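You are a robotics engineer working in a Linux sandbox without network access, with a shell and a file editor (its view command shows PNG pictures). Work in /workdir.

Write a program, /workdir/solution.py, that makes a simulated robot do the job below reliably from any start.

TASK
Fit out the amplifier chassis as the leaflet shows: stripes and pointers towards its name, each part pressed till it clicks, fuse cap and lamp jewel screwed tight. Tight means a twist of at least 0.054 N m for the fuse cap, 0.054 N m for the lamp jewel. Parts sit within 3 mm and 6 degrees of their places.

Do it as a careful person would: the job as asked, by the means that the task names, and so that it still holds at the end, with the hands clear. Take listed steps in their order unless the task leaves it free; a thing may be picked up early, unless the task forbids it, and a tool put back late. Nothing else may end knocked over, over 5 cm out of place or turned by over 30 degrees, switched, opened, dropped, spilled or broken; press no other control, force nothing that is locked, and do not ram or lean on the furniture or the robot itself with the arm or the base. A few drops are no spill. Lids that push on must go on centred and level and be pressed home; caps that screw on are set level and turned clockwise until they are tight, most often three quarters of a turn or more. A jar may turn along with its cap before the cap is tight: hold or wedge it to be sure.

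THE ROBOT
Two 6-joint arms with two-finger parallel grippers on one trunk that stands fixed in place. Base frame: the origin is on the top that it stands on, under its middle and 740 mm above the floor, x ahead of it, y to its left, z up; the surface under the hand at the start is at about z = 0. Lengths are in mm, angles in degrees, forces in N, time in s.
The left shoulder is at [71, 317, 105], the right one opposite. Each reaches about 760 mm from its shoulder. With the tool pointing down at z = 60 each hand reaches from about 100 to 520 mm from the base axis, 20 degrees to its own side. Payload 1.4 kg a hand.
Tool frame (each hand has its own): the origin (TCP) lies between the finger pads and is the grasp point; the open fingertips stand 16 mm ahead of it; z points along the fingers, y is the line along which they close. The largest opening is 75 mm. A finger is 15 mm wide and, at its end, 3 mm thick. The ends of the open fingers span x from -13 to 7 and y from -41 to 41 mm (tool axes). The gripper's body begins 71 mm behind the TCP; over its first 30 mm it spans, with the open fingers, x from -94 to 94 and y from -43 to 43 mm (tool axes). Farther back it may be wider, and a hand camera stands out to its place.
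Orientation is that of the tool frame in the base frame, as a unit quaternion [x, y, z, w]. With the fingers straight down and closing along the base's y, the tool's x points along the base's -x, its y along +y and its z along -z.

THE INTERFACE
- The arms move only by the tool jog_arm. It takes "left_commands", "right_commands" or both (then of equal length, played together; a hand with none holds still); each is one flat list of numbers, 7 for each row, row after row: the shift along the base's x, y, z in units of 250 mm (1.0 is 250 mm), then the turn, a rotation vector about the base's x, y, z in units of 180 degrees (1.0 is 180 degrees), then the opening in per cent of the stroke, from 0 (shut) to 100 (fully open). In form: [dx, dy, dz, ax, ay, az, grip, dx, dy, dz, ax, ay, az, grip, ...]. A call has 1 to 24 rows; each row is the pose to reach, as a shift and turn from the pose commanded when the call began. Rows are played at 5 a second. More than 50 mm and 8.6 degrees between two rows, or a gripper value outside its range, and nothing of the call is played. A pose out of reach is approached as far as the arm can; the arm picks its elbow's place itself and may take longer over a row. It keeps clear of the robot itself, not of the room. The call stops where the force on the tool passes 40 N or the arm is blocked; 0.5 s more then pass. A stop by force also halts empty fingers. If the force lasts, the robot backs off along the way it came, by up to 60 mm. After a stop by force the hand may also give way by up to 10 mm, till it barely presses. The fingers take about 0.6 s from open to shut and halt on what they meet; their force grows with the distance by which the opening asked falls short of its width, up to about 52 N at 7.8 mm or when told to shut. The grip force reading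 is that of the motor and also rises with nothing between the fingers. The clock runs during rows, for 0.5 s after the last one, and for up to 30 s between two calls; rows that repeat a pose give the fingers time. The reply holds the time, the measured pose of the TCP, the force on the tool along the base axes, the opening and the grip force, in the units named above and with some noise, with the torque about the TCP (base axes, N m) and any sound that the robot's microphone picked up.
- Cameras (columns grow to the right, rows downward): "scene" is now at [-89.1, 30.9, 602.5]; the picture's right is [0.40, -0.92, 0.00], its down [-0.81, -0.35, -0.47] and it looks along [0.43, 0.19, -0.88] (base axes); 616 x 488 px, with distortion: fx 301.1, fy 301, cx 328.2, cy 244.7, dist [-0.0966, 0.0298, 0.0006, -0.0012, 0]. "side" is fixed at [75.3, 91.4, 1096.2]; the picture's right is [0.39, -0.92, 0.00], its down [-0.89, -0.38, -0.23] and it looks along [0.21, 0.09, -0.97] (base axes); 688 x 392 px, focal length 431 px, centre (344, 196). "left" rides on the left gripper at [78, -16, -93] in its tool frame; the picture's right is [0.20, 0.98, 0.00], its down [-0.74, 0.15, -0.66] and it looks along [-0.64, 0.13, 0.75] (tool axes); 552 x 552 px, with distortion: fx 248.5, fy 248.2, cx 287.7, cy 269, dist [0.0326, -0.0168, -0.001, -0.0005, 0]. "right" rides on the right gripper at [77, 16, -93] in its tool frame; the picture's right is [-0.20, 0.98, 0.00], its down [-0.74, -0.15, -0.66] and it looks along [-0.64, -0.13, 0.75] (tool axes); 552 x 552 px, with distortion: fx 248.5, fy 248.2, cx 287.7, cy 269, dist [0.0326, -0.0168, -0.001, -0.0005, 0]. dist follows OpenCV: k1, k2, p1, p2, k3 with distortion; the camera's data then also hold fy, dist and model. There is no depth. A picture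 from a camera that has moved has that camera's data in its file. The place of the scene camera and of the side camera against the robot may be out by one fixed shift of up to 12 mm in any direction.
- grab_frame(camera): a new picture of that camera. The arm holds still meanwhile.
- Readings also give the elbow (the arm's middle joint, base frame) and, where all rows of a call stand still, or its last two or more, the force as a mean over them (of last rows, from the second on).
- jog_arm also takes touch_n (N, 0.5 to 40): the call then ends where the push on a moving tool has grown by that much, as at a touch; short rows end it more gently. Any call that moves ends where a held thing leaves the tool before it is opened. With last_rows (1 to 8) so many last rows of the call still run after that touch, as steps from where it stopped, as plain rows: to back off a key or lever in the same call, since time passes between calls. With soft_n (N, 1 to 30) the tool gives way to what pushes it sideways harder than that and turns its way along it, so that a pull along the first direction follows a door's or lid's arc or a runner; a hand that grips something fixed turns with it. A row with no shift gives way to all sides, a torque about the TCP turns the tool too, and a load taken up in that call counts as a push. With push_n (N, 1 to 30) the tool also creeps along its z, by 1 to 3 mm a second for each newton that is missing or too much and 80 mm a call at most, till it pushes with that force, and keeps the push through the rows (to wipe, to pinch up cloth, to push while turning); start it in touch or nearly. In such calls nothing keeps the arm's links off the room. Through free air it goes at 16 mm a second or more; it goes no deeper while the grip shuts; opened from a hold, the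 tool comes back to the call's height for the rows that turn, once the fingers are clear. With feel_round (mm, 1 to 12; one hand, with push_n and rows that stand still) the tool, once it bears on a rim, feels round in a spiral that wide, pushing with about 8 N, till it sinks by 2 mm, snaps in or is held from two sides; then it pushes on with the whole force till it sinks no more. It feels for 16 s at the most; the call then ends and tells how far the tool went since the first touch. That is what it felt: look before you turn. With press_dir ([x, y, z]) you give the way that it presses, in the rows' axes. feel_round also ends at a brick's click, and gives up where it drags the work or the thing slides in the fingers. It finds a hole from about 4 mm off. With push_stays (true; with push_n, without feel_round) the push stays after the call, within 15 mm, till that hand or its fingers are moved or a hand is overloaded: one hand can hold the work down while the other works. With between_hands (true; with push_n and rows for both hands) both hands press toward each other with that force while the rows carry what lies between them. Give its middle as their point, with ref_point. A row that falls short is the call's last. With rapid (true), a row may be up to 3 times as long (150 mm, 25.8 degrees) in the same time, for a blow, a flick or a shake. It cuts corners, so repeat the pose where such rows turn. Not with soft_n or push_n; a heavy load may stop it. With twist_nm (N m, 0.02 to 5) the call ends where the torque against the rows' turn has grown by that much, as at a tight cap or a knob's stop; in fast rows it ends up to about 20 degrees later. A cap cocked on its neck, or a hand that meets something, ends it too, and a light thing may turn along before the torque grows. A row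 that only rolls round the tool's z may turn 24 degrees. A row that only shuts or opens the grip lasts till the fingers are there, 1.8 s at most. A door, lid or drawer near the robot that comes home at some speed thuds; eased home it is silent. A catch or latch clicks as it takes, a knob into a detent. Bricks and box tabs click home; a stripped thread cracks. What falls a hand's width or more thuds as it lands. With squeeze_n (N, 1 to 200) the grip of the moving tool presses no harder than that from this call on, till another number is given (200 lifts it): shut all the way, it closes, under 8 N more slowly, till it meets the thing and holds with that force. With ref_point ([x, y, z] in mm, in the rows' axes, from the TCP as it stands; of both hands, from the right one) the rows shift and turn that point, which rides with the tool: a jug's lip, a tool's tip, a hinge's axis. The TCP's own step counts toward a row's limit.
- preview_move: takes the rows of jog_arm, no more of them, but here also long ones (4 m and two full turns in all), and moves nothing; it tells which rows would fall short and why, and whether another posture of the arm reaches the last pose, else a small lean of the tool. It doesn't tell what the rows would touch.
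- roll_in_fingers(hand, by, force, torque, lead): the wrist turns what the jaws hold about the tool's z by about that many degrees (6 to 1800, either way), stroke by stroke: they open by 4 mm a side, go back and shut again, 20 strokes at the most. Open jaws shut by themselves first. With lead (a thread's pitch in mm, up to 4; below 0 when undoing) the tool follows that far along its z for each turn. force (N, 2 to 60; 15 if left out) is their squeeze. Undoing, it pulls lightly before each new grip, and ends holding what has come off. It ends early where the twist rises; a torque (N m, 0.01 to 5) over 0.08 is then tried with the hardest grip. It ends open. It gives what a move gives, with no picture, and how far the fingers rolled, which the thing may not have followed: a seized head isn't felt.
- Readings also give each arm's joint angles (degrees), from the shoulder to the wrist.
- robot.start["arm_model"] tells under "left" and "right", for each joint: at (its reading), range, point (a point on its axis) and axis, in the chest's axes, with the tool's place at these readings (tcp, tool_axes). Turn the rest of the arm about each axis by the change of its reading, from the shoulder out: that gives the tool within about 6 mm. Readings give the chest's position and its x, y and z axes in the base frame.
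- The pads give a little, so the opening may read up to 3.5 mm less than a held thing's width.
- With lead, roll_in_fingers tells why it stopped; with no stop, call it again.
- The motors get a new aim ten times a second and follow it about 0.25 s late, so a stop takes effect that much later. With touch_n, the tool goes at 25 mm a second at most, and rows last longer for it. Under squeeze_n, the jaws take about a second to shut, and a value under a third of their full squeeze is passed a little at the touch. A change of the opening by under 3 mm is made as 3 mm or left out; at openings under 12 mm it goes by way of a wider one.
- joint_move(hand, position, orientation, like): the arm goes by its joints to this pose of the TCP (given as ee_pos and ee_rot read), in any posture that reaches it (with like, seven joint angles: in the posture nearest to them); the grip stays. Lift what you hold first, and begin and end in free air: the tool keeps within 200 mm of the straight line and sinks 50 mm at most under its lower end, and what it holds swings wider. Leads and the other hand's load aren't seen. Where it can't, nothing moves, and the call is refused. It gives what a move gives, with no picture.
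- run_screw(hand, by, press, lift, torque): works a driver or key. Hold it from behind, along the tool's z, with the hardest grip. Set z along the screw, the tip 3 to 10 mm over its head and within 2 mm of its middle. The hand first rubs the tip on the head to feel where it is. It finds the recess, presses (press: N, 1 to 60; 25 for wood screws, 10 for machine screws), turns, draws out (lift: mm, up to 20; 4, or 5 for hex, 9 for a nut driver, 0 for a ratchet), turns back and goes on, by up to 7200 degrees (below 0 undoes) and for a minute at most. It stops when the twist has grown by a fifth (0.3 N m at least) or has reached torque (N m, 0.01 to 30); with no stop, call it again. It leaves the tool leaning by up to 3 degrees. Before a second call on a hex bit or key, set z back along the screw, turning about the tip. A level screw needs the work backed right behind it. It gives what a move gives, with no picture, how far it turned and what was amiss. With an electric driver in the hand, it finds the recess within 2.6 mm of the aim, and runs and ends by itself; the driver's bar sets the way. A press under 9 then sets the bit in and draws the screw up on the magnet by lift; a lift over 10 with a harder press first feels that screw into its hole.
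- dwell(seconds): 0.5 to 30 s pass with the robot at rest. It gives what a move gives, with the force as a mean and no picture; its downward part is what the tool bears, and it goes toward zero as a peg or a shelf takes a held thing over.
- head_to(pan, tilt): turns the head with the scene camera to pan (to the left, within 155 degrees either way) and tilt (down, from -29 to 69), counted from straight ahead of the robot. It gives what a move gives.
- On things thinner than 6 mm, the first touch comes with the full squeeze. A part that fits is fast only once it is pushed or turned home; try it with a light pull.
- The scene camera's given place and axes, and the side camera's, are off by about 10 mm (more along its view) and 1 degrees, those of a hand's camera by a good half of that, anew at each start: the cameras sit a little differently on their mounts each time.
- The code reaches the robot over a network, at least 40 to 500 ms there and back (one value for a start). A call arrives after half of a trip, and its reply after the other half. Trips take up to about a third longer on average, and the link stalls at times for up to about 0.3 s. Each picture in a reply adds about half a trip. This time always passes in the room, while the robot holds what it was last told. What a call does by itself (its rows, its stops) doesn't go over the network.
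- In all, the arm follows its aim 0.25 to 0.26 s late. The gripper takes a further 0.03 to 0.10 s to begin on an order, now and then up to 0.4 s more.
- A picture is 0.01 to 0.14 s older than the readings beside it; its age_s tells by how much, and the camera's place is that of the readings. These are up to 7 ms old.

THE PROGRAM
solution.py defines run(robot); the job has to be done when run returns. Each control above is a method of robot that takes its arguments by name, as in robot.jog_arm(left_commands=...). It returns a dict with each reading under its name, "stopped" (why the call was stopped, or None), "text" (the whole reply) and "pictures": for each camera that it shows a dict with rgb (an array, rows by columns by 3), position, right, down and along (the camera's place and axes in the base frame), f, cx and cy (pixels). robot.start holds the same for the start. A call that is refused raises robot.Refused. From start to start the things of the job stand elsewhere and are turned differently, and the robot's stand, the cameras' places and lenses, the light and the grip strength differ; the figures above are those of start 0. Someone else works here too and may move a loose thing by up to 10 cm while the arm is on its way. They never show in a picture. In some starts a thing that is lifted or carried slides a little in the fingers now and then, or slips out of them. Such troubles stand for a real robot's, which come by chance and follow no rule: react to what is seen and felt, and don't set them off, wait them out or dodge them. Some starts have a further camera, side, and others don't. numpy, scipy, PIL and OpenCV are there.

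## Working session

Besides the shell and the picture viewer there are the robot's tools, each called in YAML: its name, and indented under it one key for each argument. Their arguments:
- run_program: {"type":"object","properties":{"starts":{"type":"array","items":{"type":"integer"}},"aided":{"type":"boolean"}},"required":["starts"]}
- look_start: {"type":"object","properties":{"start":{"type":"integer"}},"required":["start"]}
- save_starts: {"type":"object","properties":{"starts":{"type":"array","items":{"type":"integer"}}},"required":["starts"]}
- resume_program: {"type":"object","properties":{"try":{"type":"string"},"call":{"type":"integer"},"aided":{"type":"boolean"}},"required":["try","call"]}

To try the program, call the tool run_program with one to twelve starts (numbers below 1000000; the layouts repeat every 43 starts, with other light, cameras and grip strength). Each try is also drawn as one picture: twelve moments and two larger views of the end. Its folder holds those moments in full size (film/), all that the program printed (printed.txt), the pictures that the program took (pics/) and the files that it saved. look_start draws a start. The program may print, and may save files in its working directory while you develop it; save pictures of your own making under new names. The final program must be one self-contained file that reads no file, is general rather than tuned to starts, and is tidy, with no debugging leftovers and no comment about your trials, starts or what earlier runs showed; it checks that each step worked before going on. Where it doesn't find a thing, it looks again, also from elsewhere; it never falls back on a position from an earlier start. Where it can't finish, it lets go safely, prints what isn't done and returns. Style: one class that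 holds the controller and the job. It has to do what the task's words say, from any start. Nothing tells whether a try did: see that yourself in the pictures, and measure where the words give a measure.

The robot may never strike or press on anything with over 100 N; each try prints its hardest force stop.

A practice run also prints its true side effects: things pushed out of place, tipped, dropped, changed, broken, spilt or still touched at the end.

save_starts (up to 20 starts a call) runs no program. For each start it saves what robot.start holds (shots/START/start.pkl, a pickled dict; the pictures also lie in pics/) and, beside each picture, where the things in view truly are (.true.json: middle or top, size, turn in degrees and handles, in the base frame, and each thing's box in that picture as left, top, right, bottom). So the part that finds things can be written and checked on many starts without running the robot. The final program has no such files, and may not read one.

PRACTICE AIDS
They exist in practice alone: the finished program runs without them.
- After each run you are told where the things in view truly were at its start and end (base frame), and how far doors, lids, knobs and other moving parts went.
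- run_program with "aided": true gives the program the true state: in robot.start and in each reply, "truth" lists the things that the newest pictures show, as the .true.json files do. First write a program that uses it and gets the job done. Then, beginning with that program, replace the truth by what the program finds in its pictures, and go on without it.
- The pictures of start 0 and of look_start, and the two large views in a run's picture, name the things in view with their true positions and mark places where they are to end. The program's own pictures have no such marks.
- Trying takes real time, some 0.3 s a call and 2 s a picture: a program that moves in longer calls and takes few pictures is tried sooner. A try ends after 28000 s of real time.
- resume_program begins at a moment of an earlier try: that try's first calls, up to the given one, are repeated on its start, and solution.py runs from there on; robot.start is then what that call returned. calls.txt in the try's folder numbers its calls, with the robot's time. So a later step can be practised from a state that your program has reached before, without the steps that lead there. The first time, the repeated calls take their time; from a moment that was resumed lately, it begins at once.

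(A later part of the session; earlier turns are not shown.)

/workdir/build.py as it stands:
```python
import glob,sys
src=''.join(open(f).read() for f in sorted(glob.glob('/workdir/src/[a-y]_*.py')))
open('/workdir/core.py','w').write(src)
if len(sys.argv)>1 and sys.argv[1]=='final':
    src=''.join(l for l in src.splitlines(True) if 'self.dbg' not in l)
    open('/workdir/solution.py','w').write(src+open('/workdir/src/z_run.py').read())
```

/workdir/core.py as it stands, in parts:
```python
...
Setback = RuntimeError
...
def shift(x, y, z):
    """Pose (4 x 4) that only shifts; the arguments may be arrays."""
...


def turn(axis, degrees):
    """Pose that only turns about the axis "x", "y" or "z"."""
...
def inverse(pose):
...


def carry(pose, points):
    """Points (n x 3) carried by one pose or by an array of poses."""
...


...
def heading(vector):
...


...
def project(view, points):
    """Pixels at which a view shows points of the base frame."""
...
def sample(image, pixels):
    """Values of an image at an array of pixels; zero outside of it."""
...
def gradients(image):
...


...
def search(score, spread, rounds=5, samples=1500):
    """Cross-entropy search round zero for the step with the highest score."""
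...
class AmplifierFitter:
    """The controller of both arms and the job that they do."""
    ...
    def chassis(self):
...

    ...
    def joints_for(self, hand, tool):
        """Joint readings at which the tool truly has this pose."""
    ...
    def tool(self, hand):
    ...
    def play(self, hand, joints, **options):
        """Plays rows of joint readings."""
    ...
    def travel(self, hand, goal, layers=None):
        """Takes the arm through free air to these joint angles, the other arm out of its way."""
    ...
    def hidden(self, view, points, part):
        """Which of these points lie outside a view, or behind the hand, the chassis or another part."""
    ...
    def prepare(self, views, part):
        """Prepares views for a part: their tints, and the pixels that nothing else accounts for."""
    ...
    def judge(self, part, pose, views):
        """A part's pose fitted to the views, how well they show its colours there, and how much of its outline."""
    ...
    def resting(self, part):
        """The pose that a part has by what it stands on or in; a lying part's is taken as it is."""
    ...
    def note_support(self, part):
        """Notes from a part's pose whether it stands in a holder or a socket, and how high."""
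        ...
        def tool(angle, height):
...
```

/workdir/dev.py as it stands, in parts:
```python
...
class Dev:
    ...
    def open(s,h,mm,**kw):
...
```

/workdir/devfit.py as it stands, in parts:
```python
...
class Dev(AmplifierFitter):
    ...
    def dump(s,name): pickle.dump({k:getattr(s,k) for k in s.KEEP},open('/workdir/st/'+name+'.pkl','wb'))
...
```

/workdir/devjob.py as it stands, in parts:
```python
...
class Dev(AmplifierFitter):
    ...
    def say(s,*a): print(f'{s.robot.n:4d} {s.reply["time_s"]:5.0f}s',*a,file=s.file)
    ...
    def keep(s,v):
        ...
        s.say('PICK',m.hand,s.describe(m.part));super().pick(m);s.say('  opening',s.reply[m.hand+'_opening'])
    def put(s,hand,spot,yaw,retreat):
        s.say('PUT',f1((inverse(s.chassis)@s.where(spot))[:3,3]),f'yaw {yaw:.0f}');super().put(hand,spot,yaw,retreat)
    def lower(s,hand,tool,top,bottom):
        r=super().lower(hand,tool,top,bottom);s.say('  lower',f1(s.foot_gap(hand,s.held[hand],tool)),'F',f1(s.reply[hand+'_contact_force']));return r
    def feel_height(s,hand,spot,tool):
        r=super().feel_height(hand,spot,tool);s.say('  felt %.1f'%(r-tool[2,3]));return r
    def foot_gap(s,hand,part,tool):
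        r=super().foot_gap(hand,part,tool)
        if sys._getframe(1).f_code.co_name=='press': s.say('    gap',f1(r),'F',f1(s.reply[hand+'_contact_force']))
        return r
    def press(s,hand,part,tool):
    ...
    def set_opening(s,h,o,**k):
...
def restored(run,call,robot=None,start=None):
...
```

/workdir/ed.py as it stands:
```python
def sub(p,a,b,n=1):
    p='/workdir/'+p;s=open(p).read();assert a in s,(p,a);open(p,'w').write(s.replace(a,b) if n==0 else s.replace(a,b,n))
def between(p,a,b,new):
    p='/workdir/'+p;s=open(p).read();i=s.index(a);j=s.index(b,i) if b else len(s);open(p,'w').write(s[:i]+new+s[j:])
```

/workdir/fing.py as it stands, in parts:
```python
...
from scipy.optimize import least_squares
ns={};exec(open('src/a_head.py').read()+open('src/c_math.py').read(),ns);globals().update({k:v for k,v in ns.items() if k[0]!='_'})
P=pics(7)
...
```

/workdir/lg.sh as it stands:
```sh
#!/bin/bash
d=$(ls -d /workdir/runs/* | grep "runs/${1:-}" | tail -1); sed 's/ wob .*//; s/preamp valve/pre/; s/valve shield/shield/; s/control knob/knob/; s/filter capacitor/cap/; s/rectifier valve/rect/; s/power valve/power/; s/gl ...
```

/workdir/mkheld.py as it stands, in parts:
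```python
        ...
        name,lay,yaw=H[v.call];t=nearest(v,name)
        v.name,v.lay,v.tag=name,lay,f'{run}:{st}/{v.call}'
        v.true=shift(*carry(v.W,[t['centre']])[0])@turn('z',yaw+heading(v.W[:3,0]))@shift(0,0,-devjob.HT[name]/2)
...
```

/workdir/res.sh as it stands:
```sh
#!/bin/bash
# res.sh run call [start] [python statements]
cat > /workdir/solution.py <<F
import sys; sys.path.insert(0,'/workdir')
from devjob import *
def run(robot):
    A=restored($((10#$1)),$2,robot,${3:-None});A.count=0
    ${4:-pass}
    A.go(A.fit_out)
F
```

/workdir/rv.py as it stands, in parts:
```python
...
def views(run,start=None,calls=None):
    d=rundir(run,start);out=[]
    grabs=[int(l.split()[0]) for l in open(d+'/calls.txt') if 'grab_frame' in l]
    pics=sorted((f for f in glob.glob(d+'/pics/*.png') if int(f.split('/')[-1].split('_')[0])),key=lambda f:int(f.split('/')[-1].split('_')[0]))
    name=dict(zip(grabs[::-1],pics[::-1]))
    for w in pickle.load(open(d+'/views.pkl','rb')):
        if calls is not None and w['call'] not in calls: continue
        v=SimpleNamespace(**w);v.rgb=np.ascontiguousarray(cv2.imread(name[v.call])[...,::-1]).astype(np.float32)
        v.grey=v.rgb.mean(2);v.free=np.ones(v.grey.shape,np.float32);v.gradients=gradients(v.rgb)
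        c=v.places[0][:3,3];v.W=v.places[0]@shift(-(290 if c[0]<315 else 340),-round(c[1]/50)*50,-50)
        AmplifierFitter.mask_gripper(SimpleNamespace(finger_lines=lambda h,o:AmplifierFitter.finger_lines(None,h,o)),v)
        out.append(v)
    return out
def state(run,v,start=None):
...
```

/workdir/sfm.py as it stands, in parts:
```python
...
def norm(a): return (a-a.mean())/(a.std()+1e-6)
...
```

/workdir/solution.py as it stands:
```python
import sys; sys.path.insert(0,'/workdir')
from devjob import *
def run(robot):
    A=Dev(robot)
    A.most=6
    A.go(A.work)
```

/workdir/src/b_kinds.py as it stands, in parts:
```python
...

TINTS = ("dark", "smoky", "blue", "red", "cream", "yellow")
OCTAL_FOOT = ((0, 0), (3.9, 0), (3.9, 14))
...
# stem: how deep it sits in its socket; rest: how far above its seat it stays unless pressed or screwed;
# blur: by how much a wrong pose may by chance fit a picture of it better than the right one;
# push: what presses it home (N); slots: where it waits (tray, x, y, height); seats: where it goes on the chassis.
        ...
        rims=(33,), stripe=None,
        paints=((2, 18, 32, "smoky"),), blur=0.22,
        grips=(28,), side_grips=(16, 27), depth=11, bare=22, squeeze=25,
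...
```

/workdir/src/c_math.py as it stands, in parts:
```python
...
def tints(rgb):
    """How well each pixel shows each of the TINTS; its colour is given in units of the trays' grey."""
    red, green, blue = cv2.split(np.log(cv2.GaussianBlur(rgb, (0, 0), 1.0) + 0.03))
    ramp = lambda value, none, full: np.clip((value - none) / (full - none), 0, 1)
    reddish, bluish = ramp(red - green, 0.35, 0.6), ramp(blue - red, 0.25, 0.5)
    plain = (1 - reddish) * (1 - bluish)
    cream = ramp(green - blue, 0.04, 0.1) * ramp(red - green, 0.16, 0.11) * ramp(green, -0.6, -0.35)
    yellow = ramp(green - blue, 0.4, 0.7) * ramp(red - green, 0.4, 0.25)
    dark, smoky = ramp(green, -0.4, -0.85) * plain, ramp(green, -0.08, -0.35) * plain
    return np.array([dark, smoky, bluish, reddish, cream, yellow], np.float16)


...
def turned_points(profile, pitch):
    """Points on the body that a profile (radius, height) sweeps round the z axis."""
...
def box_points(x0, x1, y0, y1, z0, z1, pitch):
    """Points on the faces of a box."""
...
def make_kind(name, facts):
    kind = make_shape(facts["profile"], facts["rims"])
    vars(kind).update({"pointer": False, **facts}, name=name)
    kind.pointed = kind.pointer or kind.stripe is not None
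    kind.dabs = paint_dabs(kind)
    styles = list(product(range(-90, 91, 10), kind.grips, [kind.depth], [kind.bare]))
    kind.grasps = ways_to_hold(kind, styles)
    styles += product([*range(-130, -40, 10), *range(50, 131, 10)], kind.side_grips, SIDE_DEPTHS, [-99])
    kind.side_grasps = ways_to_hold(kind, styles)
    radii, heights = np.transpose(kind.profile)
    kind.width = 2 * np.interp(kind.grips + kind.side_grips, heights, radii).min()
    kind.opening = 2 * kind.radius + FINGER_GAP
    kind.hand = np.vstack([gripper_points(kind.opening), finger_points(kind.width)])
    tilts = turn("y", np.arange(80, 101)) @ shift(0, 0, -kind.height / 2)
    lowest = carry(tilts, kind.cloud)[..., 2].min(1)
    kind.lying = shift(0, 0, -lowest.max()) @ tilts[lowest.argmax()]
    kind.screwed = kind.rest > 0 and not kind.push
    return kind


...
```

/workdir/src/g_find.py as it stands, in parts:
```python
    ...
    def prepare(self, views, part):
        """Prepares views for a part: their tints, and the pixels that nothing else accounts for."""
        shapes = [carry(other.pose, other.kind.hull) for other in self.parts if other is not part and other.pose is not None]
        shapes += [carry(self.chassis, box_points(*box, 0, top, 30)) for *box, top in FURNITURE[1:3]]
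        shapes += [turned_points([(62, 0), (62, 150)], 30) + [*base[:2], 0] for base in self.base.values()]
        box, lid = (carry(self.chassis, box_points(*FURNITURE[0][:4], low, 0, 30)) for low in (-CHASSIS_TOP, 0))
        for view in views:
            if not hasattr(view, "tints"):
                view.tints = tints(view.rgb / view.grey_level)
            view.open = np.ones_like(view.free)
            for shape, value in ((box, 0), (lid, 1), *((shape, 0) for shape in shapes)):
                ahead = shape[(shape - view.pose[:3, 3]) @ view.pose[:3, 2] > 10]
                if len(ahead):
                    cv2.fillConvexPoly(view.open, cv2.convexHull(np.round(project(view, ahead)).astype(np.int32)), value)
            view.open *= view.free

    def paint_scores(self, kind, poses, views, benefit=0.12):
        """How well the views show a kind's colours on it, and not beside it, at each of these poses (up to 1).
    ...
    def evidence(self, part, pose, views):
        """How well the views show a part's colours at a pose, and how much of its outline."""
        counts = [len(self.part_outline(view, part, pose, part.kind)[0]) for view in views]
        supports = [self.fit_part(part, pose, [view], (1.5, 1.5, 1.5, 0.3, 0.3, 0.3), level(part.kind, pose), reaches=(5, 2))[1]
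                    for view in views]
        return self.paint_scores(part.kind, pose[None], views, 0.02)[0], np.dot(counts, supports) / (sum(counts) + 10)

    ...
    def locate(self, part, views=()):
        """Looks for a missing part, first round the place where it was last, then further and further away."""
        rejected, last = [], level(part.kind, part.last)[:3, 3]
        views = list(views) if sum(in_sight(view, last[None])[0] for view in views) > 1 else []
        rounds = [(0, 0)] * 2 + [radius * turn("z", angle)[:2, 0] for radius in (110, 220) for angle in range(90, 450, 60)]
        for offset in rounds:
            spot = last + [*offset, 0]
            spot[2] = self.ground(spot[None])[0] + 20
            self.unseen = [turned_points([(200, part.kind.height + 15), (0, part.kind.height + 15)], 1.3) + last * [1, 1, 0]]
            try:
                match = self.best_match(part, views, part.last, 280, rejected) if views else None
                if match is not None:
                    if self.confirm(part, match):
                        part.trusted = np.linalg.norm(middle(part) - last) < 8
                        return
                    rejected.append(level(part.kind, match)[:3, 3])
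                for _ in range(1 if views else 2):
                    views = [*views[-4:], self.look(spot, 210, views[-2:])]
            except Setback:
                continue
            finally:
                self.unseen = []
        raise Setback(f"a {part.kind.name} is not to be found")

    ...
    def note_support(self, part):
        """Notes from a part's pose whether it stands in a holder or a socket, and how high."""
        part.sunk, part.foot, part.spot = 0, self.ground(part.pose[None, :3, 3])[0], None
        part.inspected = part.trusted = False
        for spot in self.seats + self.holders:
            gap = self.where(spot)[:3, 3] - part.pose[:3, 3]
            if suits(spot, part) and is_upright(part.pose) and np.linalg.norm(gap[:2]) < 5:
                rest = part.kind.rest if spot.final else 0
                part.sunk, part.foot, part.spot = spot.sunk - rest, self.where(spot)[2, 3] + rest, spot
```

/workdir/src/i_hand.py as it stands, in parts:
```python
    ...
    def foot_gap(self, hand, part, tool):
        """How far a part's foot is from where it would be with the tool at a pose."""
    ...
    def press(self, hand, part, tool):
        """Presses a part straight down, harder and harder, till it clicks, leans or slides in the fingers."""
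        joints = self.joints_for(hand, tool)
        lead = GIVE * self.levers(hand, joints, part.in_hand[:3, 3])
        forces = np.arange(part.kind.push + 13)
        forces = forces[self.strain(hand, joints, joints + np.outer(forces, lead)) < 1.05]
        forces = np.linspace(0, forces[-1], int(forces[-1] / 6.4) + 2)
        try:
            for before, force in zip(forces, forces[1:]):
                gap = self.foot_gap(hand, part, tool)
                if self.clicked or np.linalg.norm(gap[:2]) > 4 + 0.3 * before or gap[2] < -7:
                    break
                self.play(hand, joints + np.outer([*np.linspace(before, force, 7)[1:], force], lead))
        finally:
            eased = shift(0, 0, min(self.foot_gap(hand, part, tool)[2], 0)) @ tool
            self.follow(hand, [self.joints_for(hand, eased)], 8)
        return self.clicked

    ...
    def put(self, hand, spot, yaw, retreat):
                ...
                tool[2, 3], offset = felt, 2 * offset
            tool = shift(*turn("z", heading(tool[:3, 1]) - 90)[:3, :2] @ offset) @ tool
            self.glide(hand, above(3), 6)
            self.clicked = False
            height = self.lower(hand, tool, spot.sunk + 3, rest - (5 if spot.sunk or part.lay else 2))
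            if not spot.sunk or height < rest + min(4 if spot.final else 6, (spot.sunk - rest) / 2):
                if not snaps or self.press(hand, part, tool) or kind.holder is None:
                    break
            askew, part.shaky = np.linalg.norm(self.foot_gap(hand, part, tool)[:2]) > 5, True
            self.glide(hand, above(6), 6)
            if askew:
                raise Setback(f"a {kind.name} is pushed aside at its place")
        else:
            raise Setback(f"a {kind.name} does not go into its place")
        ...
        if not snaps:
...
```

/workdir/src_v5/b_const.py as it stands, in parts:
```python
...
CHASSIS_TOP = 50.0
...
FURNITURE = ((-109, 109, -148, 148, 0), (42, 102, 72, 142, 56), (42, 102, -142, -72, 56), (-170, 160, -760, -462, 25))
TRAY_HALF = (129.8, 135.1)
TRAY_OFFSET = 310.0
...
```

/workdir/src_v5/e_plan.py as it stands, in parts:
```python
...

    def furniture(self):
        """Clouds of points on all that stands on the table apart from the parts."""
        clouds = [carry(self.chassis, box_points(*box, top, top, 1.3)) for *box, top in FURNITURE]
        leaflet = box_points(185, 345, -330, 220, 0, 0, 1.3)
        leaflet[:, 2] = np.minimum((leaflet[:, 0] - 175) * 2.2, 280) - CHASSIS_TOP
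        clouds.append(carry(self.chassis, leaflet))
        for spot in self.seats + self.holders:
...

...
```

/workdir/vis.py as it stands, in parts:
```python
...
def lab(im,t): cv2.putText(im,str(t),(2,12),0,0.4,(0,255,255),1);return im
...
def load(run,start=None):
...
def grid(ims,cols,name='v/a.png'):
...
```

```bash
cd /workdir && W=170 ./lg.sh '040_start90$' | awk '$1>=255 && $1<=450' | grep -v "=== seat\|settle" | sed 's/ marks.*//' | cut -c1-150
```

```text
 257 576s m True 0.43 0.43 rect at [1.3 391.7 -42.9] yaw -16.5 | err [0.3 -0.3 0.1] T -17 tilt 0 foot -43 known
 257 576s plan rect [1.3 391.7 -42.9] left cost 5.3 tilt 20 az 10 h 62 yaw 0 final 0.1s
 257 576s PICK left rect at [1.3 391.7 -42.9] yaw -16.5 | err [0.3 -0.3 0.1] T -17 tilt 0 foot -43
 261 585s m True 0.52 0.42 rect at [1.8 391.4 -43] yaw -16.8 | err [0.8 -0.6 0] T -17 tilt 0 foot -43 known
 265 595s m True 0.58 0.35 rect at [1.6 391.6 -43.2] yaw -16.8 | err [0.6 -0.4 -0.2] T -17 tilt 0 foot -43 known
 268 601s opening 37.1
 268 601s PUT [0 108 0] yaw 0
 272 612s held rect at [0 107.3 36.7] yaw -0.8 tilt 0.3 | err [0.2 -0.6 -0.3] T 0 tilt 1 foot 36 sup 0.77 0.71 apart 0.9
 272 612s holder 0.61 chassis
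 276 622s held rect at [0 108.1 18.6] yaw -0.7 tilt 0.3 | err [-0.1 0.3 -0.4] T 0 tilt 1 foot 18 sup 0.72 0.66 apart 0.9
 276 622s holder 0.58 chassis
 278 628s lower [2 -0.1 9.7] F [0.3 -1.4 3.8]
 278 628s gap [2 -0.1 9.7] F [0.3 -1.4 3.8]
 279 630s gap [1.3 0.8 5.3] F [-1.2 0.1 8.1]
 280 632s gap [2.6 0.9 3.8] F [-0.4 0.4 13.2]
 281 634s gap [12.4 2.9 0] F [0 -0.7 15.9]
 281 634s gap [12.4 2.9 0] F [0 -0.7 15.9]
 282 636s press False [13.6 2.1 0.8]
 283 638s SETBACK a rect is pushed aside at its place
 284 640s PUT [0.9 231.3 -43] yaw 0
 287 647s held rect at [0.3 231.2 -7.2] yaw 0 tilt 0.3 | err [1.5 0.1 -1.2] T 1 tilt 6 foot -8 sup 0.25 0.23 apart 2.8
 287 647s holder 0.70 left
 289 655s lower [2.2 1.9 9.1] F [0.5 -0.8 4.1]
 290 657s felt -2.2
 293 662s held rect at [0.9 230.7 -27.7] yaw -0.1 | err [2 -0.4 -1.7] T 1 tilt 6 foot -28 sup 0.25 0.25 apart 2.3
 293 662s holder 0.59 left
 295 670s lower [5.3 1.3 0.1] F [-1.4 -0.1 0.7]
 300 676s m True 0.56 0.30 rect at [0.8 230.9 -43] yaw 0.4 | err [-0.2 -0.1 0] T 1 tilt 0 foot -43 known
 300 676s plan rect [0.8 230.9 -43] left cost 5.3 tilt 20 az 0 h 62 yaw 0 final 0.1s
 300 676s PICK left rect at [0.8 230.9 -43] yaw 0.4 | err [-0.2 -0.1 0] T 1 tilt 0 foot -43
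 305 688s m True 0.56 0.40 rect at [0.5 230.7 -43] yaw 0.7 | err [-0.5 -0.3 0] T 1 tilt 0 foot -43 known
 310 701s m True 0.64 0.34 rect at [0.7 230.8 -43.1] yaw 0.8 | err [-0.4 -0.2 -0.1] T 1 tilt 0 foot -43 known
 313 708s opening 37.4
 313 708s PUT [0 108 0] yaw 0
 316 713s held rect at [-0.5 107.6 36] yaw -0.2 tilt 0.3 | err [0.8 -0.5 0] T 0 tilt 0 foot 35 sup 0.73 0.67 apart 0.8
 319 720s held rect at [-1.2 108.5 16.9] yaw -0.3 tilt 0.3 | err [1 -0.4 -0.1] T 1 tilt 1 foot 16 sup 0.71 0.65 apart 0.9
 321 726s lower [1.7 -0.6 9.7] F [0 0.8 5.8]
 321 726s gap [1.7 -0.6 9.7] F [0 0.8 5.8]
 322 728s gap [1.4 -0.2 5.3] F [-0.3 0.6 8.7]
 323 730s gap [2.7 -0.2 3.8] F [-1.3 -0.4 13.5]
 324 732s gap [9.4 0.6 0.3] F [0.3 0.1 17]
 325 734s gap [6.8 0.5 -3.6] F [-0.4 -0.5 21.8]
 326 737s gap [4.9 0.8 -5.2] F [-0.4 0 25.9]
 327 739s gap [2.6 3.4 -11.9] F [-0.1 -1 28.5]
 328 742s press False [9.2 2.3 -5.9]
 329 745s SETBACK a rect is pushed aside at its place
 330 746s PUT [77.6 310.5 -43] yaw 70
 335 761s held rect at [78.2 309.5 1.2] yaw 69.6 tilt 0.3 | err [-1.1 1.6 -0.8] T 71 tilt 6 foot -1 sup 0.21 0.23 apart 17.6 SLID [-0.2 0.5 6.9 -0.2 0
 335 761s holder 0.74 left
 337 769s lower [2.5 0.7 9.5] F [-0.2 -0.3 2.7]
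 338 771s felt -1.8
 342 780s held rect at [79.1 311.1 -26.7] yaw 69.8 tilt 0.2 | err [-1.1 1.1 -0.7] T 71 tilt 6 foot -29 sup 0.29 0.28 apart 14.2
 342 780s holder 0.68 left
 344 788s lower [1.4 1.5 11.1] F [0.9 -0.1 6]
 348 795s held rect at [78.9 310.8 -27] yaw 70.1 | err [-0.2 1.7 -1] T 72 tilt 6 foot -29 sup 0.28 0.27 apart 13.6
 348 795s holder 0.66 left
 350 802s lower [3.3 1.1 11.1] F [0.2 -1.2 5.4]
 355 813s held rect at [80.3 314.3 -26.9] yaw 70 tilt 0.3 | err [-0.9 1.4 -0.9] T 72 tilt 6 foot -29 sup 0.27 0.27 apart 13.4
 355 813s holder 0.68 left
 357 821s lower [-0.5 0.3 0.3] F [1.2 0.8 2.9]
 362 827s m True 0.64 0.28 rect at [79.5 310.8 -43] yaw 69.8 | err [0.5 -1.2 0] T 70 tilt 0 foot -43 known
 362 827s plan rect [79.5 310.8 -43] left cost 5.6 tilt 20 az -10 h 62 yaw 0 final 0.1s
 362 827s PICK left rect at [79.5 310.8 -43] yaw 69.8 | err [0.5 -1.2 0] T 70 tilt 0 foot -43
 367 839s m True 0.52 0.30 rect at [78.6 310.9 -42.9] yaw 70.4 tilt 0.2 | err [-0.3 -1.1 0.1] T 70 tilt 0 foot -43 known
 370 845s m True 0.64 0.38 rect at [78.9 311.2 -43] yaw 70.4 | err [0 -0.8 0] T 70 tilt 0 foot -43 known
 373 851s opening 37.4
 373 851s PUT [0 108 0] yaw 0
 377 862s held rect at [-0.1 108.6 37.3] yaw -0.4 | err [-0.1 0.6 1.3] T -1 tilt 1 foot 36 sup 0.73 0.68 apart 1.7
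 381 872s held rect at [-0.8 107.9 17.5] yaw 0 | err [-0.8 -0.1 1.5] T 0 tilt 1 foot 16 sup 0.73 0.68 apart 0.9
 383 879s lower [1 -0.4 11.1] F [-0.5 -0.5 4.6]
 387 885s held rect at [0.2 107.1 18.7] yaw -0.3 | err [-0.9 0.1 0.7] T -1 tilt 0 foot 17 sup 0.73 0.69 apart 1
 389 892s lower [-1 0.4 10.8] F [-1.6 0 4.7]
 393 898s held rect at [1.5 107.7 17.7] yaw -0.1 | err [-0.3 0.7 0.7] T -1 tilt 1 foot 16 sup 0.73 0.68 apart 1.1
 395 905s lower [2.7 0 10.3] F [-0.4 -0.5 3.7]
 395 905s gap [2.7 0 10.3] F [-0.4 -0.5 3.7]
 396 907s gap [3.1 0.5 6.2] F [-2.8 -1.2 6.5]
 397 909s gap [5.9 0.3 4.4] F [-0.6 0.5 12.9]
 398 911s gap [14.5 0.9 0.6] F [0.4 -0.9 14.3]
 398 911s gap [14.5 0.9 0.6] F [0.4 -0.9 14.3]
 399 914s press False [15 -0.1 1.8]
 400 916s SETBACK a rect is pushed aside at its place
 401 917s PUT [1 230.8 -43] yaw 60
 404 924s held rect at [1.8 230.3 -7] yaw 59.6 | err [-0.1 1.2 0] T 59 tilt 4 foot -9 sup 0.36 0.30 apart 2.3
 404 924s holder 0.69 left
 406 933s lower [4.8 2 10.7] F [1.5 0 4.8]
 407 935s felt -0.6
 410 940s held rect at [1.5 231.6 -25] yaw 59.6 | err [-0.5 1.7 0] T 59 tilt 5 foot -27 sup 0.37 0.31 apart 1.9
 410 940s holder 0.64 left
 412 948s lower [2 2.6 -0.3] F [0.7 -0.1 1.6]
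 417 954s m True 0.60 0.32 rect at [2 230.9 -43] yaw 59.7 | err [-1 -0.1 0] T 59 tilt 0 foot -43 known
 417 954s plan rect [2 230.9 -43] left cost 6.8 tilt 10 az 10 h 63 yaw 0 final 0.1s
 417 954s PICK left rect at [2 230.9 -43] yaw 59.7 | err [-1 -0.1 0] T 59 tilt 0 foot -43
 421 962s m True 0.28 0.30 rect at [2.1 231 -43] yaw 59.3 | err [-0.9 0 0] T 59 tilt 0 foot -43 known
 425 972s m True 0.40 0.32 rect at [2.1 231.6 -43.1] yaw 59.2 | err [-1 0.6 -0.1] T 59 tilt 0 foot -43 known
 428 978s opening 37.4
 428 978s PUT [0 108 0] yaw 0
 431 985s held rect at [-0.7 108.2 38.1] yaw -0.1 tilt 0.3 | err [-0.4 0.2 0.1] T 0 tilt 0 foot 37 sup 0.74 0.68 apart 0.9
 434 992s held rect at [-0.1 107 17.4] yaw 0.1 tilt 0.3 | err [-0.8 0.1 0.3] T 0 tilt 0 foot 17 sup 0.73 0.67 apart 4.4
 436 998s lower [0.5 -0.3 10.1] F [0.6 -0.1 3.4]
 436 998s gap [0.5 -0.3 10.1] F [0.6 -0.1 3.4]
 437 1000s gap [0.4 -0.1 5.5] F [0.3 0.7 9.5]
 438 1002s gap [0.4 0 4.4] F [-0.1 0.7 15.7]
 439 1005s ! heard: snap
 439 1005s gap [1.1 1.1 -0.3] F [-1.9 -0.9 17.7]
 439 1005s gap [1.1 1.1 -0.3] F [-1.9 -0.9 17.7]
 440 1007s press True [0.6 0 0.3]
 446 1016s m True 0.46 0.36 pre at [-76.3 230.6 -41] yaw 6.9 | err [-0.3 -0.4 0] T 8 tilt 0 foot -41 known
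 450 1022s m True 0.58 0.33 pre at [-76.1 310.7 -41] yaw -11.8 | err [-0.1 -0.3 0] T -12 tilt 0 foot -41 known
```

```bash
cd /workdir && cat > t45.py <<'F'
# presses: lateral gap along the hand's lean by kind and tilt
import re,glob,sys,numpy as np,collections
R=collections.defaultdict(list)
for d in sorted(glob.glob('runs/*/log.txt')):
    run=int(d[5:8])
    if not int(sys.argv[1])<=run<=int(sys.argv[2]): continue
    plans=[];g=None;G=[]
    for l in open(d):
        if '=== seat' in l: plans=[]
        m=re.search(r'plan (.*?) \[(.*?)\] (\w+) cost (\S+) tilt (\S+) az (\S+) h (\S+) yaw (\S+) final',l)
        if m: plans.append(m)
        m=re.search(r'PICK (\w+) (.*?) at \[(.*?)\]',l)
        if m: g=next((p for p in plans if p[1]==m[2] and p[2]==m[3]),None);G=[]
        m=re.search(r'lower \[',l)
        if m: G=[]
        m=re.search(r'gap \[(.*?)\] F \[(.*?)\]',l)
        if m:
            v=[float(x) for x in (m[1]+' '+m[2]).split()]
            if not G or G[-1]!=v: G.append(v)
        m=re.search(r'press (True|False)',l)
        if m and g and G:
            a=np.radians(float(g[6])+float(g[8]));G=np.array(G)
            x=G[:,0]*np.cos(a)+G[:,1]*np.sin(a);y=-G[:,0]*np.sin(a)+G[:,1]*np.cos(a)
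            R[g[1]].append((float(g[5]),float(g[7]),m[1]=='True',x,y,G[:,2],G[:,5],d[5:-8],l.split()[0]));G=[]
for k,r in R.items():
    print(k,len(r),'fails',sum(not x[2] for x in r))
    for t in sorted({x[0] for x in r}):
        s=[x for x in r if x[0]==t]
        row=[]
        for i in range(5):
            v=[x[3][i] for x in s if len(x[3])>i+(x[2])]
            row.append(f'{np.mean(v):5.1f}±{np.std(v):3.1f}' if v else '    -    ')
        print(f'  tilt {t:3.0f} n {len(s):3d} fail {sum(not x[2] for x in s):2d}',*row,'ymax %.1f'%np.mean([np.abs(x[4]).max() for x in s]),'F %.0f'%np.mean([x[6][-1] for x in s]))
    if len(sys.argv)>3:
        for x in r:
            if not x[2]: print('     ',x[7],x[8],x[0],x[1],x[3].round(0),x[4].round(0),x[5].round(0))
F
python3 t45.py 33 40 f
```

```text
filter capacitor 59 fails 0
  tilt   0 n   2 fail  0  -0.1±0.3   0.8±0.1   0.7±0.2   1.4±0.0     -     ymax 1.2 F 6
  tilt  10 n  29 fail  0   0.7±0.5   0.5±0.4   0.3±0.5  -0.1±0.4     -     ymax 1.1 F 12
  tilt  20 n  26 fail  0   0.7±0.6   0.3±0.5  -0.1±0.7  -0.6±1.0     -     ymax 1.2 F 15
  tilt  30 n   2 fail  0   0.7±0.4   0.3±0.3  -0.3±0.5  -0.2±0.0     -     ymax 1.3 F 18
power valve 58 fails 0
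  tilt   0 n   2 fail  0   0.7±0.3   0.4±0.2   0.4±0.1   0.2±0.1     -     ymax 1.1 F 10
  tilt  10 n  37 fail  0   0.7±0.5   0.4±0.5   0.2±0.6  -0.2±0.5     -     ymax 1.2 F 17
  tilt  20 n  19 fail  0   0.8±0.4   0.3±0.5  -0.1±0.6  -0.5±0.9     -     ymax 2.0 F 21
rectifier valve 32 fails 3
  tilt  10 n  24 fail  0   0.5±0.6   0.3±0.6   0.2±0.7   0.1±0.9     -     ymax 1.4 F 18
  tilt  20 n   8 fail  3   1.3±0.7   0.9±1.0   1.6±1.9   5.6±5.9   6.8±0.0 ymax 1.8 F 18
      040_start90 282 20.0 62.0 [ 2.  1.  3. 13.] [-0.  1.  0.  1.] [10.  5.  4. -0.]
      040_start90 328 20.0 62.0 [2. 1. 3. 9. 7. 5. 3.] [-1. -0. -0.  1.  0.  1.  3.] [ 10.   5.   4.   0.  -4.  -5. -12.]
      040_start90 399 20.0 62.0 [ 3.  3.  6. 14.] [0. 1. 1. 3.] [10.  6.  4.  1.]
preamp valve 94 fails 7
  tilt   0 n  16 fail  7   0.6±0.5   1.2±0.5   1.6±0.4   1.9±0.4   2.2±0.6 ymax 1.5 F 3
  tilt  10 n  27 fail  0   0.2±0.5  -0.0±0.5  -0.3±0.5  -0.2±0.3     -     ymax 0.8 F 12
  tilt  20 n  51 fail  0   0.5±0.6   0.1±0.6  -0.3±0.6  -0.9±0.6     -     ymax 1.1 F 14
      033_start10 516 0.0 38.0 [-0.  1.  2.  1.  1.  1. -0.] [-1. -0. -0. -0.  1.  2. -1.] [ 6.  5.  4.  4.  2. -0.  5.]
      033_start10 529 0.0 38.0 [1. 2. 2. 3. 3. 2. 1.] [-2. -1. -1. -1. -0.  2. -1.] [ 6.  4.  4.  3.  2. -1.  5.]
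      033_start10 542 0.0 38.0 [1. 1. 2. 2. 2. 2. 0.] [-0.  0.  0.  0.  1.  3. -1.] [ 6.  5.  4.  4.  2. -1.  5.]
      033_start10 555 0.0 38.0 [ 0.  1.  2.  2.  2.  1. -0.] [-2. -2. -2. -2. -1.  1. -3.] [ 5.  4.  4.  3.  2. -1.  5.]
      033_start10 568 0.0 38.0 [-0.  1.  2.  2.  3.  1. -0.] [-2. -2. -2. -1. -0.  2. -2.] [ 5.  4.  4.  3.  2. -1.  5.]
      033_start10 581 0.0 38.0 [1. 1. 1. 2. 2. 1. 1.] [-2. -2. -1. -1. -1.  1. -2.] [ 4.  4.  3.  2.  1. -2.  4.]
      033_start10 594 0.0 38.0 [ 0.  0.  1.  1.  2.  1. -1.] [-1. -0. -0.  0.  1.  3. -1.] [ 5.  4.  4.  3.  2. -1.  5.]
valve shield 91 fails 1
  tilt  10 n  56 fail  1   0.1±0.6  -0.1±0.6  -0.4±0.8  -0.8±1.2  -1.8±1.3 ymax 1.6 F 19
  tilt  20 n  22 fail  0   0.0±0.5  -0.2±0.5  -0.7±1.1  -1.4±1.9  -1.4±2.7 ymax 2.9 F 18
  tilt  30 n   8 fail  0   0.5±0.6   0.4±1.2  -0.0±1.8  -0.4±2.2  -0.1±2.4 ymax 3.1 F 20
  tilt  40 n   3 fail  0  -0.6±0.8  -0.4±2.0  -0.6±2.7  -0.8±3.1   0.2±4.2 ymax 3.2 F 15
  tilt  50 n   2 fail  0  -2.2±0.8  -3.1±0.9  -4.2±0.6  -5.1±0.4  -5.3±0.0 ymax 2.8 F 14
      033_start16 524 10.0 38.0 [ 1.  1.  1.  1. -0. -0. -1.] [ 0.  0.  0. -0. -0. -0.  0.] [  1.   0.   0.  -1.  -4. -10.  -2.]
control knob 84 fails 0
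  tilt   0 n  66 fail  0   0.6±0.5   0.9±0.6   1.2±0.7   1.3±0.8     -     ymax 1.2 F 15
  tilt  10 n  18 fail  0   0.3±0.5   1.2±0.5   1.6±0.7   2.2±0.8     -     ymax 1.9 F 14
```

```bash
cd /workdir && cat > mkfuse.py <<'F'
# views that show the fuse's ring or post, with or without the fuse
from rv import *
import re
out=[]
for d in sorted(glob.glob('runs/03[578]_start*')+glob.glob('runs/040_start*')):
    run=int(d[5:8]);st=int(d.split('start')[1]);L=open(d+'/log.txt').read()
    m=re.findall(r'\n *(\d+) +\d+s PUT \[-4.0 -83.0 0.0\]',L)
    if len(m)!=1: continue
    t0=int(m[0]);t1=int(re.search(r'\n *(\d+) +\d+s === seat',L[L.index('PUT [-4.0 -83.0 0.0]'):])[1]);t2=int(re.search(r'\n *(\d+) +\d+s PUT \[-4.0 -83.0 12.0\]',L)[1])
    want={}
    for w in pickle.load(open(d+'/views.pkl','rb')):
        v=SimpleNamespace(**w)
        if len(v.places)<3 or v.call<9: continue
        for what,P,there in (('ring',v.places[0]@shift(-77,-230,-45),v.call<t0),('post',v.places[0]@shift(-4,-83,0),t1-1<=v.call<=t2)):
            if t0<v.call<t1-1 or (what=='post' and v.call>t2): continue
            q=carry(inverse(v.pose),[P[:3,3]+[0,0,25]])[0]
            if np.linalg.norm(q)<250 and q[2]>0 and np.hypot(*q[:2])/q[2]<0.8: want.setdefault(v.call,[]).append((what,P,there))
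    n=0
    for v in views(run,st,want):
        for what,P,there in want[v.call]:
            u=SimpleNamespace(**vars(v));u.what,u.P,u.there,u.tag=what,P,there,f'{run}:{st}/{v.call}'
            if v.free[tuple(np.rint(project(v,carry(P,[(0,0,28)]))[0]).astype(int)[::-1].clip(0,551))]<0.5: continue
            u.rgb=v.rgb.astype(np.uint8);u.free=v.free.astype(np.uint8);del u.grey,u.gradients,u.truth
            out.append(u)
import collections,random
print(collections.Counter((u.what,u.there) for u in out))
random.seed(0);random.shuffle(out);keep=[];c=collections.Counter()
for u in out:
    c[u.what,u.there]+=1
    if c[u.what,u.there]<=90: keep.append(u)
pickle.dump(keep,open('fuse.pkl','wb'))
F
time python3 mkfuse.py; df -h /workdir | tail -1; du -sh runs
```

```text
Counter({('ring', False): 205, ('post', False): 170, ('ring', True): 156, ('post', True): 32})
/dev/vda        252G   14G   68G  17% /
11G	runs
real	0m13.491s
user	0m12.053s
sys	0m1.323s
```

```bash
cd /workdir && cat > tfuse.py <<'F'
from rv import *
import collections
V=pickle.load(open('fuse.pkl','rb'))
A=restored(33,87,None,1)
for v in V:
    v.rgb=v.rgb.astype(np.float32);v.grey=v.rgb.mean(2);v.free=v.free.astype(np.float32);v.gradients=gradients(v.rgb)
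    A.places=list(v.places)
    for p,(n,pose,sunk) in zip(A.parts,v.parts): p.pose=pose;p.sunk=sunk
    p=next(p for p in A.parts if p.kind.name=='glass fuse');p.pose=v.P;A.note_support(p)
    for q in A.parts:
        if q is not p and q.pose is not None and np.linalg.norm((q.pose-v.P)[:3,3])<18 : q.pose=None
    A.prepare([v],p);v.fit,v.paint,v.sup=AmplifierFitter.judge(A,p,A.resting(p),[v])
    top=carry(v.fit,[(0,0,30)]);v.hid=A.hidden(v,top,p)[0];v.px=project(v,top)[0];v.dist=np.linalg.norm(v.pose[:3,3]-top)
    c=np.rint(v.px).astype(int);v.crop=np.pad(v.rgb/v.grey_level,((40,40),(40,40),(0,0)),'edge')[c[1]:c[1]+81,c[0]:c[0]+81].copy()
    v.dabs=project(v,carry(v.fit,[(0,0,z) for z in (28,30,32)]))-c+40
    del v.gradients,v.grey,v.rgb,v.free,v.tints,v.open
V=[v for v in V if not v.hid]
pickle.dump(V,open('fuse2.pkl','wb'))
G=collections.defaultdict(list)
for v in V: G[v.what,v.there].append((v.paint,v.sup,v.sup+0.3*np.clip(v.paint,0,.5)))
for k,g in sorted(G.items()): print(k,len(g),*[np.percentile(np.array(g)[:,i],[0,5,50,95,100]).round(2).tolist() for i in range(3)])
F
time python3 tfuse.py; cat > t46.py <<'F'
from rv import *
import collections
V=pickle.load(open('fuse2.pkl','rb'))
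for s0,s1 in ((0.6,1.2),(0.8,1.6),(1.0,2.0),(0.6,2.0)):
  G=collections.defaultdict(list)
  for v in V:
    g=np.log(cv2.GaussianBlur(v.crop.mean(2).astype(np.float32),(0,0),s0)+0.1)
    gy,gx=np.gradient(g);a,b,c=(cv2.GaussianBlur(x,(0,0),s1) for x in (gx*gx,gx*gy,gy*gy))
    e=np.sqrt(((a+c)/2-np.hypot((a-c)/2,b)).clip(0))
    G[v.what,v.there].append(sample(e,v.dabs).mean())
  print(s0,s1)
  for k,g in sorted(G.items()): print('  ',k,len(g),(100*np.percentile(g,[0,5,25,50,75,95,100])).round(1).tolist())
F
python3 t46.py
```

```text
Traceback (most recent call last):
  File "/workdir/tfuse.py", line 15, in <module>
    v.dabs=project(v,carry(v.fit,[(0,0,z) for z in (28,30,32)]))-c+40
           ~~~~~~~^^^^^^^^^^^^^^^^^^^^^^^^^^^^^^^^^^^^^^^^^^^^^^
  File "/workdir/core.py", line 261, in project
    k1, k2, p1, p2, k3 = view.dist
    ^^^^^^^^^^^^^^^^^^
TypeError: cannot unpack non-iterable numpy.float64 object

real	0m0.698s
user	0m0.754s
sys	0m0.191s
Traceback (most recent call last):
  File "/workdir/t46.py", line 3, in <module>
    V=pickle.load(open('fuse2.pkl','rb'))
                  ~~~~^^^^^^^^^^^^^^^^^^
FileNotFoundError: [Errno 2] No such file or directory: 'fuse2.pkl'
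```

```bash
cd /workdir && sed -i 's/v.dist=np/v.far=np/' tfuse.py && time python3 tfuse.py && python3 t46.py
```

```text
('post', False) 88 [0.15, 0.3, 0.45, 0.6, 0.76] [0.03, 0.04, 0.09, 0.19, 0.29] [0.11, 0.18, 0.22, 0.34, 0.41]
('post', True) 32 [0.13, 0.16, 0.37, 0.51, 0.58] [0.17, 0.19, 0.25, 0.3, 0.32] [0.22, 0.27, 0.35, 0.42, 0.45]
('ring', False) 90 [-0.01, 0.01, 0.18, 0.53, 0.7] [0.0, 0.01, 0.04, 0.11, 0.52] [0.0, 0.02, 0.1, 0.21, 0.67]
('ring', True) 84 [0.14, 0.22, 0.35, 0.75, 0.75] [0.19, 0.22, 0.35, 0.51, 0.53] [0.3, 0.32, 0.46, 0.62, 0.66]
0.6 1.2
   ('post', False) 88 [0.6, 0.8, 1.1, 1.8, 3.9, 6.3, 8.4]
   ('post', True) 32 [5.0, 6.4, 11.9, 15.0, 16.9, 21.5, 23.2]
   ('ring', False) 90 [0.1, 0.2, 0.3, 0.4, 0.6, 1.1, 6.6]
   ('ring', True) 84 [1.3, 3.1, 5.8, 7.9, 11.8, 16.6, 21.6]
0.8 1.6
   ('post', False) 88 [0.6, 0.8, 1.1, 2.0, 3.8, 6.5, 8.5]
   ('post', True) 32 [4.2, 6.9, 12.8, 15.6, 18.1, 22.0, 23.7]
   ('ring', False) 90 [0.1, 0.1, 0.2, 0.3, 0.5, 1.4, 8.0]
   ('ring', True) 84 [1.4, 3.3, 5.2, 7.5, 12.7, 19.5, 21.9]
1.0 2.0
   ('post', False) 88 [0.6, 0.8, 1.3, 2.0, 4.0, 6.6, 8.2]
   ('post', True) 32 [3.6, 6.2, 12.6, 15.2, 17.8, 21.2, 21.8]
   ('ring', False) 90 [0.1, 0.1, 0.2, 0.3, 0.5, 1.5, 8.8]
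   ('ring', True) 84 [1.5, 3.3, 4.5, 6.8, 13.3, 19.7, 21.2]
0.6 2.0
   ('post', False) 88 [0.9, 1.2, 1.5, 2.6, 5.1, 8.4, 10.0]
   ('post', True) 32 [6.2, 9.0, 16.1, 20.2, 22.2, 26.8, 28.8]
   ('ring', False) 90 [0.1, 0.2, 0.3, 0.5, 0.7, 1.7, 10.2]
   ('ring', True) 84 [2.0, 4.5, 6.5, 9.7, 16.4, 23.5, 25.3]
real	0m20.222s
user	0m39.410s
sys	0m0.272s
```

```bash
cd /workdir && cat > /tmp/e2.py <<'F'
import sys; sys.path.insert(0,'/workdir')
from ed import *
sub('src/c_math.py','''    return np.array([dark, smoky, bluish, reddish, cream, yellow], np.float16)''','''    shades = np.log(cv2.GaussianBlur(rgb.mean(2), (0, 0), 0.6) + 0.1)
    down, right = np.gradient(shades)
    a, b, c = (cv2.GaussianBlur(square, (0, 0), 2.0) for square in (right * right, right * down, down * down))
    glinting = ramp(np.sqrt(((a + c) / 2 - np.hypot((a - c) / 2, b)).clip(0)), 0.015, 0.065)
    return np.array([dark, smoky, bluish, reddish, cream, yellow, glinting], np.float16)''')
sub('src/b_kinds.py','"cream", "yellow")','"cream", "yellow", "glinting")')
sub('src/b_kinds.py','''paints=((2, 18, 32, "smoky"),), blur=0.22,''','''paints=((1, 28, 31, "glinting"), (1, 2, 5, "glinting"), (1, 29, 32, "glinting")), clarity=0.7, blur=0.22,''')
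sub('src/b_kinds.py','''# blur: by how much''','''# clarity: how well its outline shows; blur: by how much''')
sub('src/c_math.py','{"pointer": False, **facts}','{"pointer": False, "clarity": 1.0, **facts}')
sub('src/g_find.py','''        return self.paint_scores(part.kind, pose[None], views, 0.02)[0], np.dot(counts, supports) / (sum(counts) + 10)''','''        support = np.dot(counts, supports) / (sum(counts) + 10) / part.kind.clarity
        return self.paint_scores(part.kind, pose[None], views, 0.02)[0], support''')
# the leaflet and the bin
sub('src/g_find.py','''for *box, top in FURNITURE[1:3]]
''','''for *box, top in FURNITURE[1:3]]
        shapes += [carry(self.chassis, box_points(*box, -CHASSIS_TOP, top, 30)) for *box, top in (FURNITURE[3], LEAFLET_BOX)]
''')
sub('src/b_const.py','''TRAY_HALF =''','''LEAFLET_BOX = (185, 345, -330, 220, 230)
TRAY_HALF =''')
sub('src/e_plan.py','''        leaflet = box_points(185, 345, -330, 220, 0, 0, 1.3)
        leaflet[:, 2] = np.minimum((leaflet[:, 0] - 175) * 2.2, 280) - CHASSIS_TOP
''','''        leaflet = box_points(*LEAFLET_BOX[:4], 0, 0, 1.3)
        leaflet[:, 2] = np.minimum((leaflet[:, 0] - 175) * 2.2 - CHASSIS_TOP, LEAFLET_BOX[4])
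''')
# press
between('src/i_hand.py','        try:\n            for before, force','        finally:\n            eased','''        aside = np.zeros(2)
        try:
            for before, force in zip(forces, forces[1:]):
                gap = self.foot_gap(hand, part, tool)
                if self.clicked or np.linalg.norm(gap[:2]) > 4 + 0.3 * before or gap[2] < -7:
                    break
                aside -= gap[:2]
                joints = self.joints_for(hand, shift(*aside, 0) @ tool)
                self.play(hand, joints + np.outer([*np.linspace(before, force, 7)[1:], force], lead))
''')
sub('src/i_hand.py','''        finally:
            eased = shift''','''        finally:
            part.shaky = True
            eased = shift''')
sub('src/i_hand.py','''            askew, part.shaky = np.linalg.norm(self.foot_gap(hand, part, tool)[:2]) > 5, True
''','''            askew = np.linalg.norm(self.foot_gap(hand, part, tool)[:2]) > 5
''')
F
python3 /tmp/e2.py && python3 build.py && python3 tfuse.py && sed -n '/def prepare/,/def paint_scores/p' src/g_find.py
```

```text
('post', False) 88 [-0.05, -0.01, 0.18, 0.54, 0.67] [0.04, 0.06, 0.13, 0.27, 0.41] [0.06, 0.11, 0.19, 0.41, 0.54]
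('post', True) 32 [0.03, 0.46, 0.52, 0.67, 0.71] [0.24, 0.27, 0.36, 0.43, 0.46] [0.29, 0.41, 0.51, 0.58, 0.61]
('ring', False) 90 [-0.08, -0.06, 0.0, 0.15, 0.74] [0.0, 0.02, 0.06, 0.16, 0.74] [0.01, 0.02, 0.06, 0.21, 0.89]
('ring', True) 84 [0.08, 0.33, 0.54, 0.65, 0.71] [0.27, 0.31, 0.5, 0.74, 0.76] [0.42, 0.46, 0.63, 0.89, 0.9]
    def prepare(self, views, part):
        """Prepares views for a part: their tints, and the pixels that nothing else accounts for."""
        shapes = [carry(other.pose, other.kind.hull) for other in self.parts if other is not part and other.pose is not None]
        shapes += [carry(self.chassis, box_points(*box, 0, top, 30)) for *box, top in FURNITURE[1:3]]
        shapes += [carry(self.chassis, box_points(*box, -CHASSIS_TOP, top, 30)) for *box, top in (FURNITURE[3], LEAFLET_BOX)]
        shapes += [turned_points([(62, 0), (62, 150)], 30) + [*base[:2], 0] for base in self.base.values()]
        box, lid = (carry(self.chassis, box_points(*FURNITURE[0][:4], low, 0, 30)) for low in (-CHASSIS_TOP, 0))
        for view in views:
            if not hasattr(view, "tints"):
                view.tints = tints(view.rgb / view.grey_level)
            view.open = np.ones_like(view.free)
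            for shape, value in ((box, 0), (lid, 1), *((shape, 0) for shape in shapes)):
                ahead = shape[(shape - view.pose[:3, 3]) @ view.pose[:3, 2] > 10]
                if len(ahead):
                    cv2.fillConvexPoly(view.open, cv2.convexHull(np.round(project(view, ahead)).astype(np.int32)), value)
            view.open *= view.free

    def paint_scores(self, kind, poses, views, benefit=0.12):
```

```bash
cd /workdir && cat > /tmp/e3.py <<'F'
import sys; sys.path.insert(0,'/workdir')
from ed import *
sub('src/b_const.py','''LEAFLET_BOX = (185, 345, -330, 220, 230)
''','')
between('src/e_plan.py','    def furniture(self):','        for spot in self.seats','''    def leaflet(self, pitch):
        """Points on the leaflet that leans behind the chassis."""
        points = box_points(185, 345, -330, 220, 0, 0, pitch)
        points[:, 2] = np.minimum((points[:, 0] - 175) * 2.2, 280) - CHASSIS_TOP
        return carry(self.chassis, points)

    def furniture(self):
        """Clouds of points on all that stands on the table apart from the parts."""
        clouds = [self.leaflet(1.3), *(carry(self.chassis, box_points(*box, top, top, 1.3)) for *box, top in FURNITURE)]
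''')
between('src/g_find.py','        shapes += [carry(self.chassis, box_points(*box, 0, top, 30))','        shapes += [turned_points([(62','''        shapes += [self.leaflet(30), *(carry(self.chassis, box_points(*box, 0, top, 30)) for *box, top in FURNITURE[1:])]
''')
F
python3 /tmp/e3.py && python3 build.py && sed -n '/^def project/,/^def sample/p' src/c_math.py && cat > t47.py <<'F'
from rv import *
import sys
run,st=map(int,sys.argv[1:3]);ims=[]
for v in views(run,st,[int(c) for c in sys.argv[3].split(',')]):
    A=state(run,v,st);A.prepare([v],A.parts[-1]);im=v.rgb.copy();im[v.open<0.5]*=[1,.4,.4];ims.append(lab(cv2.resize(im.clip(0,255).astype(np.uint8),(320,320)),str(v.call)))
grid(ims,4)
F
python3 t47.py 40 89 409,537,545,558,566,570,574,582
```

```text
def project(view, points):
    """Pixels at which a view shows points of the base frame."""
    local = (np.asarray(points, float) - view.pose[:3, 3]) @ view.pose[:3, :3]
    x, y = np.moveaxis(np.clip(local[..., :2] / np.maximum(local[..., 2:], 1e-3), -1.7, 1.7), -1, 0)
    k1, k2, p1, p2, k3 = view.dist
    r2 = x * x + y * y
    gain = 1 + r2 * (k1 + r2 * (k2 + r2 * k3))
    bent = [x * gain + 2 * p1 * x * y + p2 * (r2 + 2 * x * x), y * gain + p1 * (r2 + 2 * y * y) + 2 * p2 * x * y]
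    return np.stack(bent, -1) * view.focal + view.centre


def sample(image, pixels):
```

View /workdir/v/a.png

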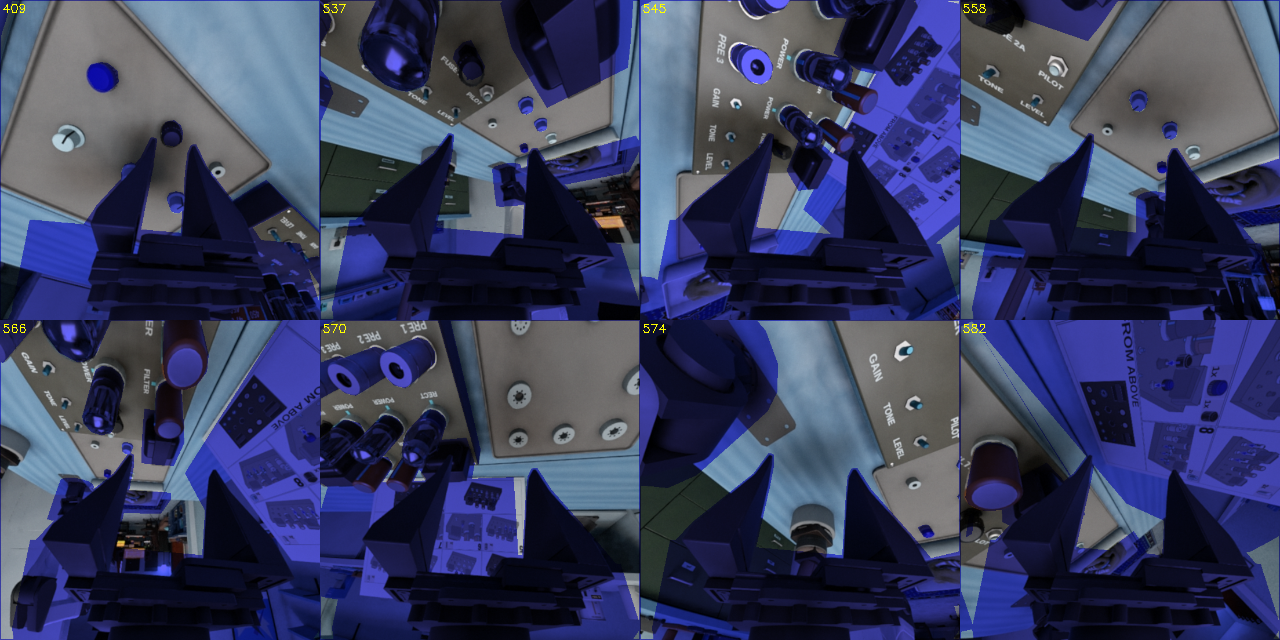

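```bash
cd /workdir && python3 - <<'F'
from ed import *
sub('devjob.py','''    def put(s,hand,spot,yaw,retreat):
''','''    def put(s,hand,spot,yaw,retreat):
        p=s.held[hand];d=getattr(s,'drops',{}).get(p.kind.name)
        if d:
            x,y,z,tilt=d.pop(0);t=s.tool(hand);foot=(t@p.in_hand)[:3,3];to=carry(s.chassis,[(x,y,z)])[0];swing=heading(to-s.base[hand])-heading(foot-s.base[hand])
            t=shift(*to)@turn('z',swing)@turn('y',tilt)@shift(*-foot)@t
            s.travel(hand,s.joints_for(hand,t));s.say('DROP',p.kind.name,x,y,z)
            try: s.set_opening(hand,p.kind.opening)
            finally: s.opening[hand]=0;s.set_opening(hand,0)
            raise Setback('dropped on purpose')
''')
F
./res.sh 40 257 90 "A.stop_after=4; A.most=3"
```

```text
(no output)
```

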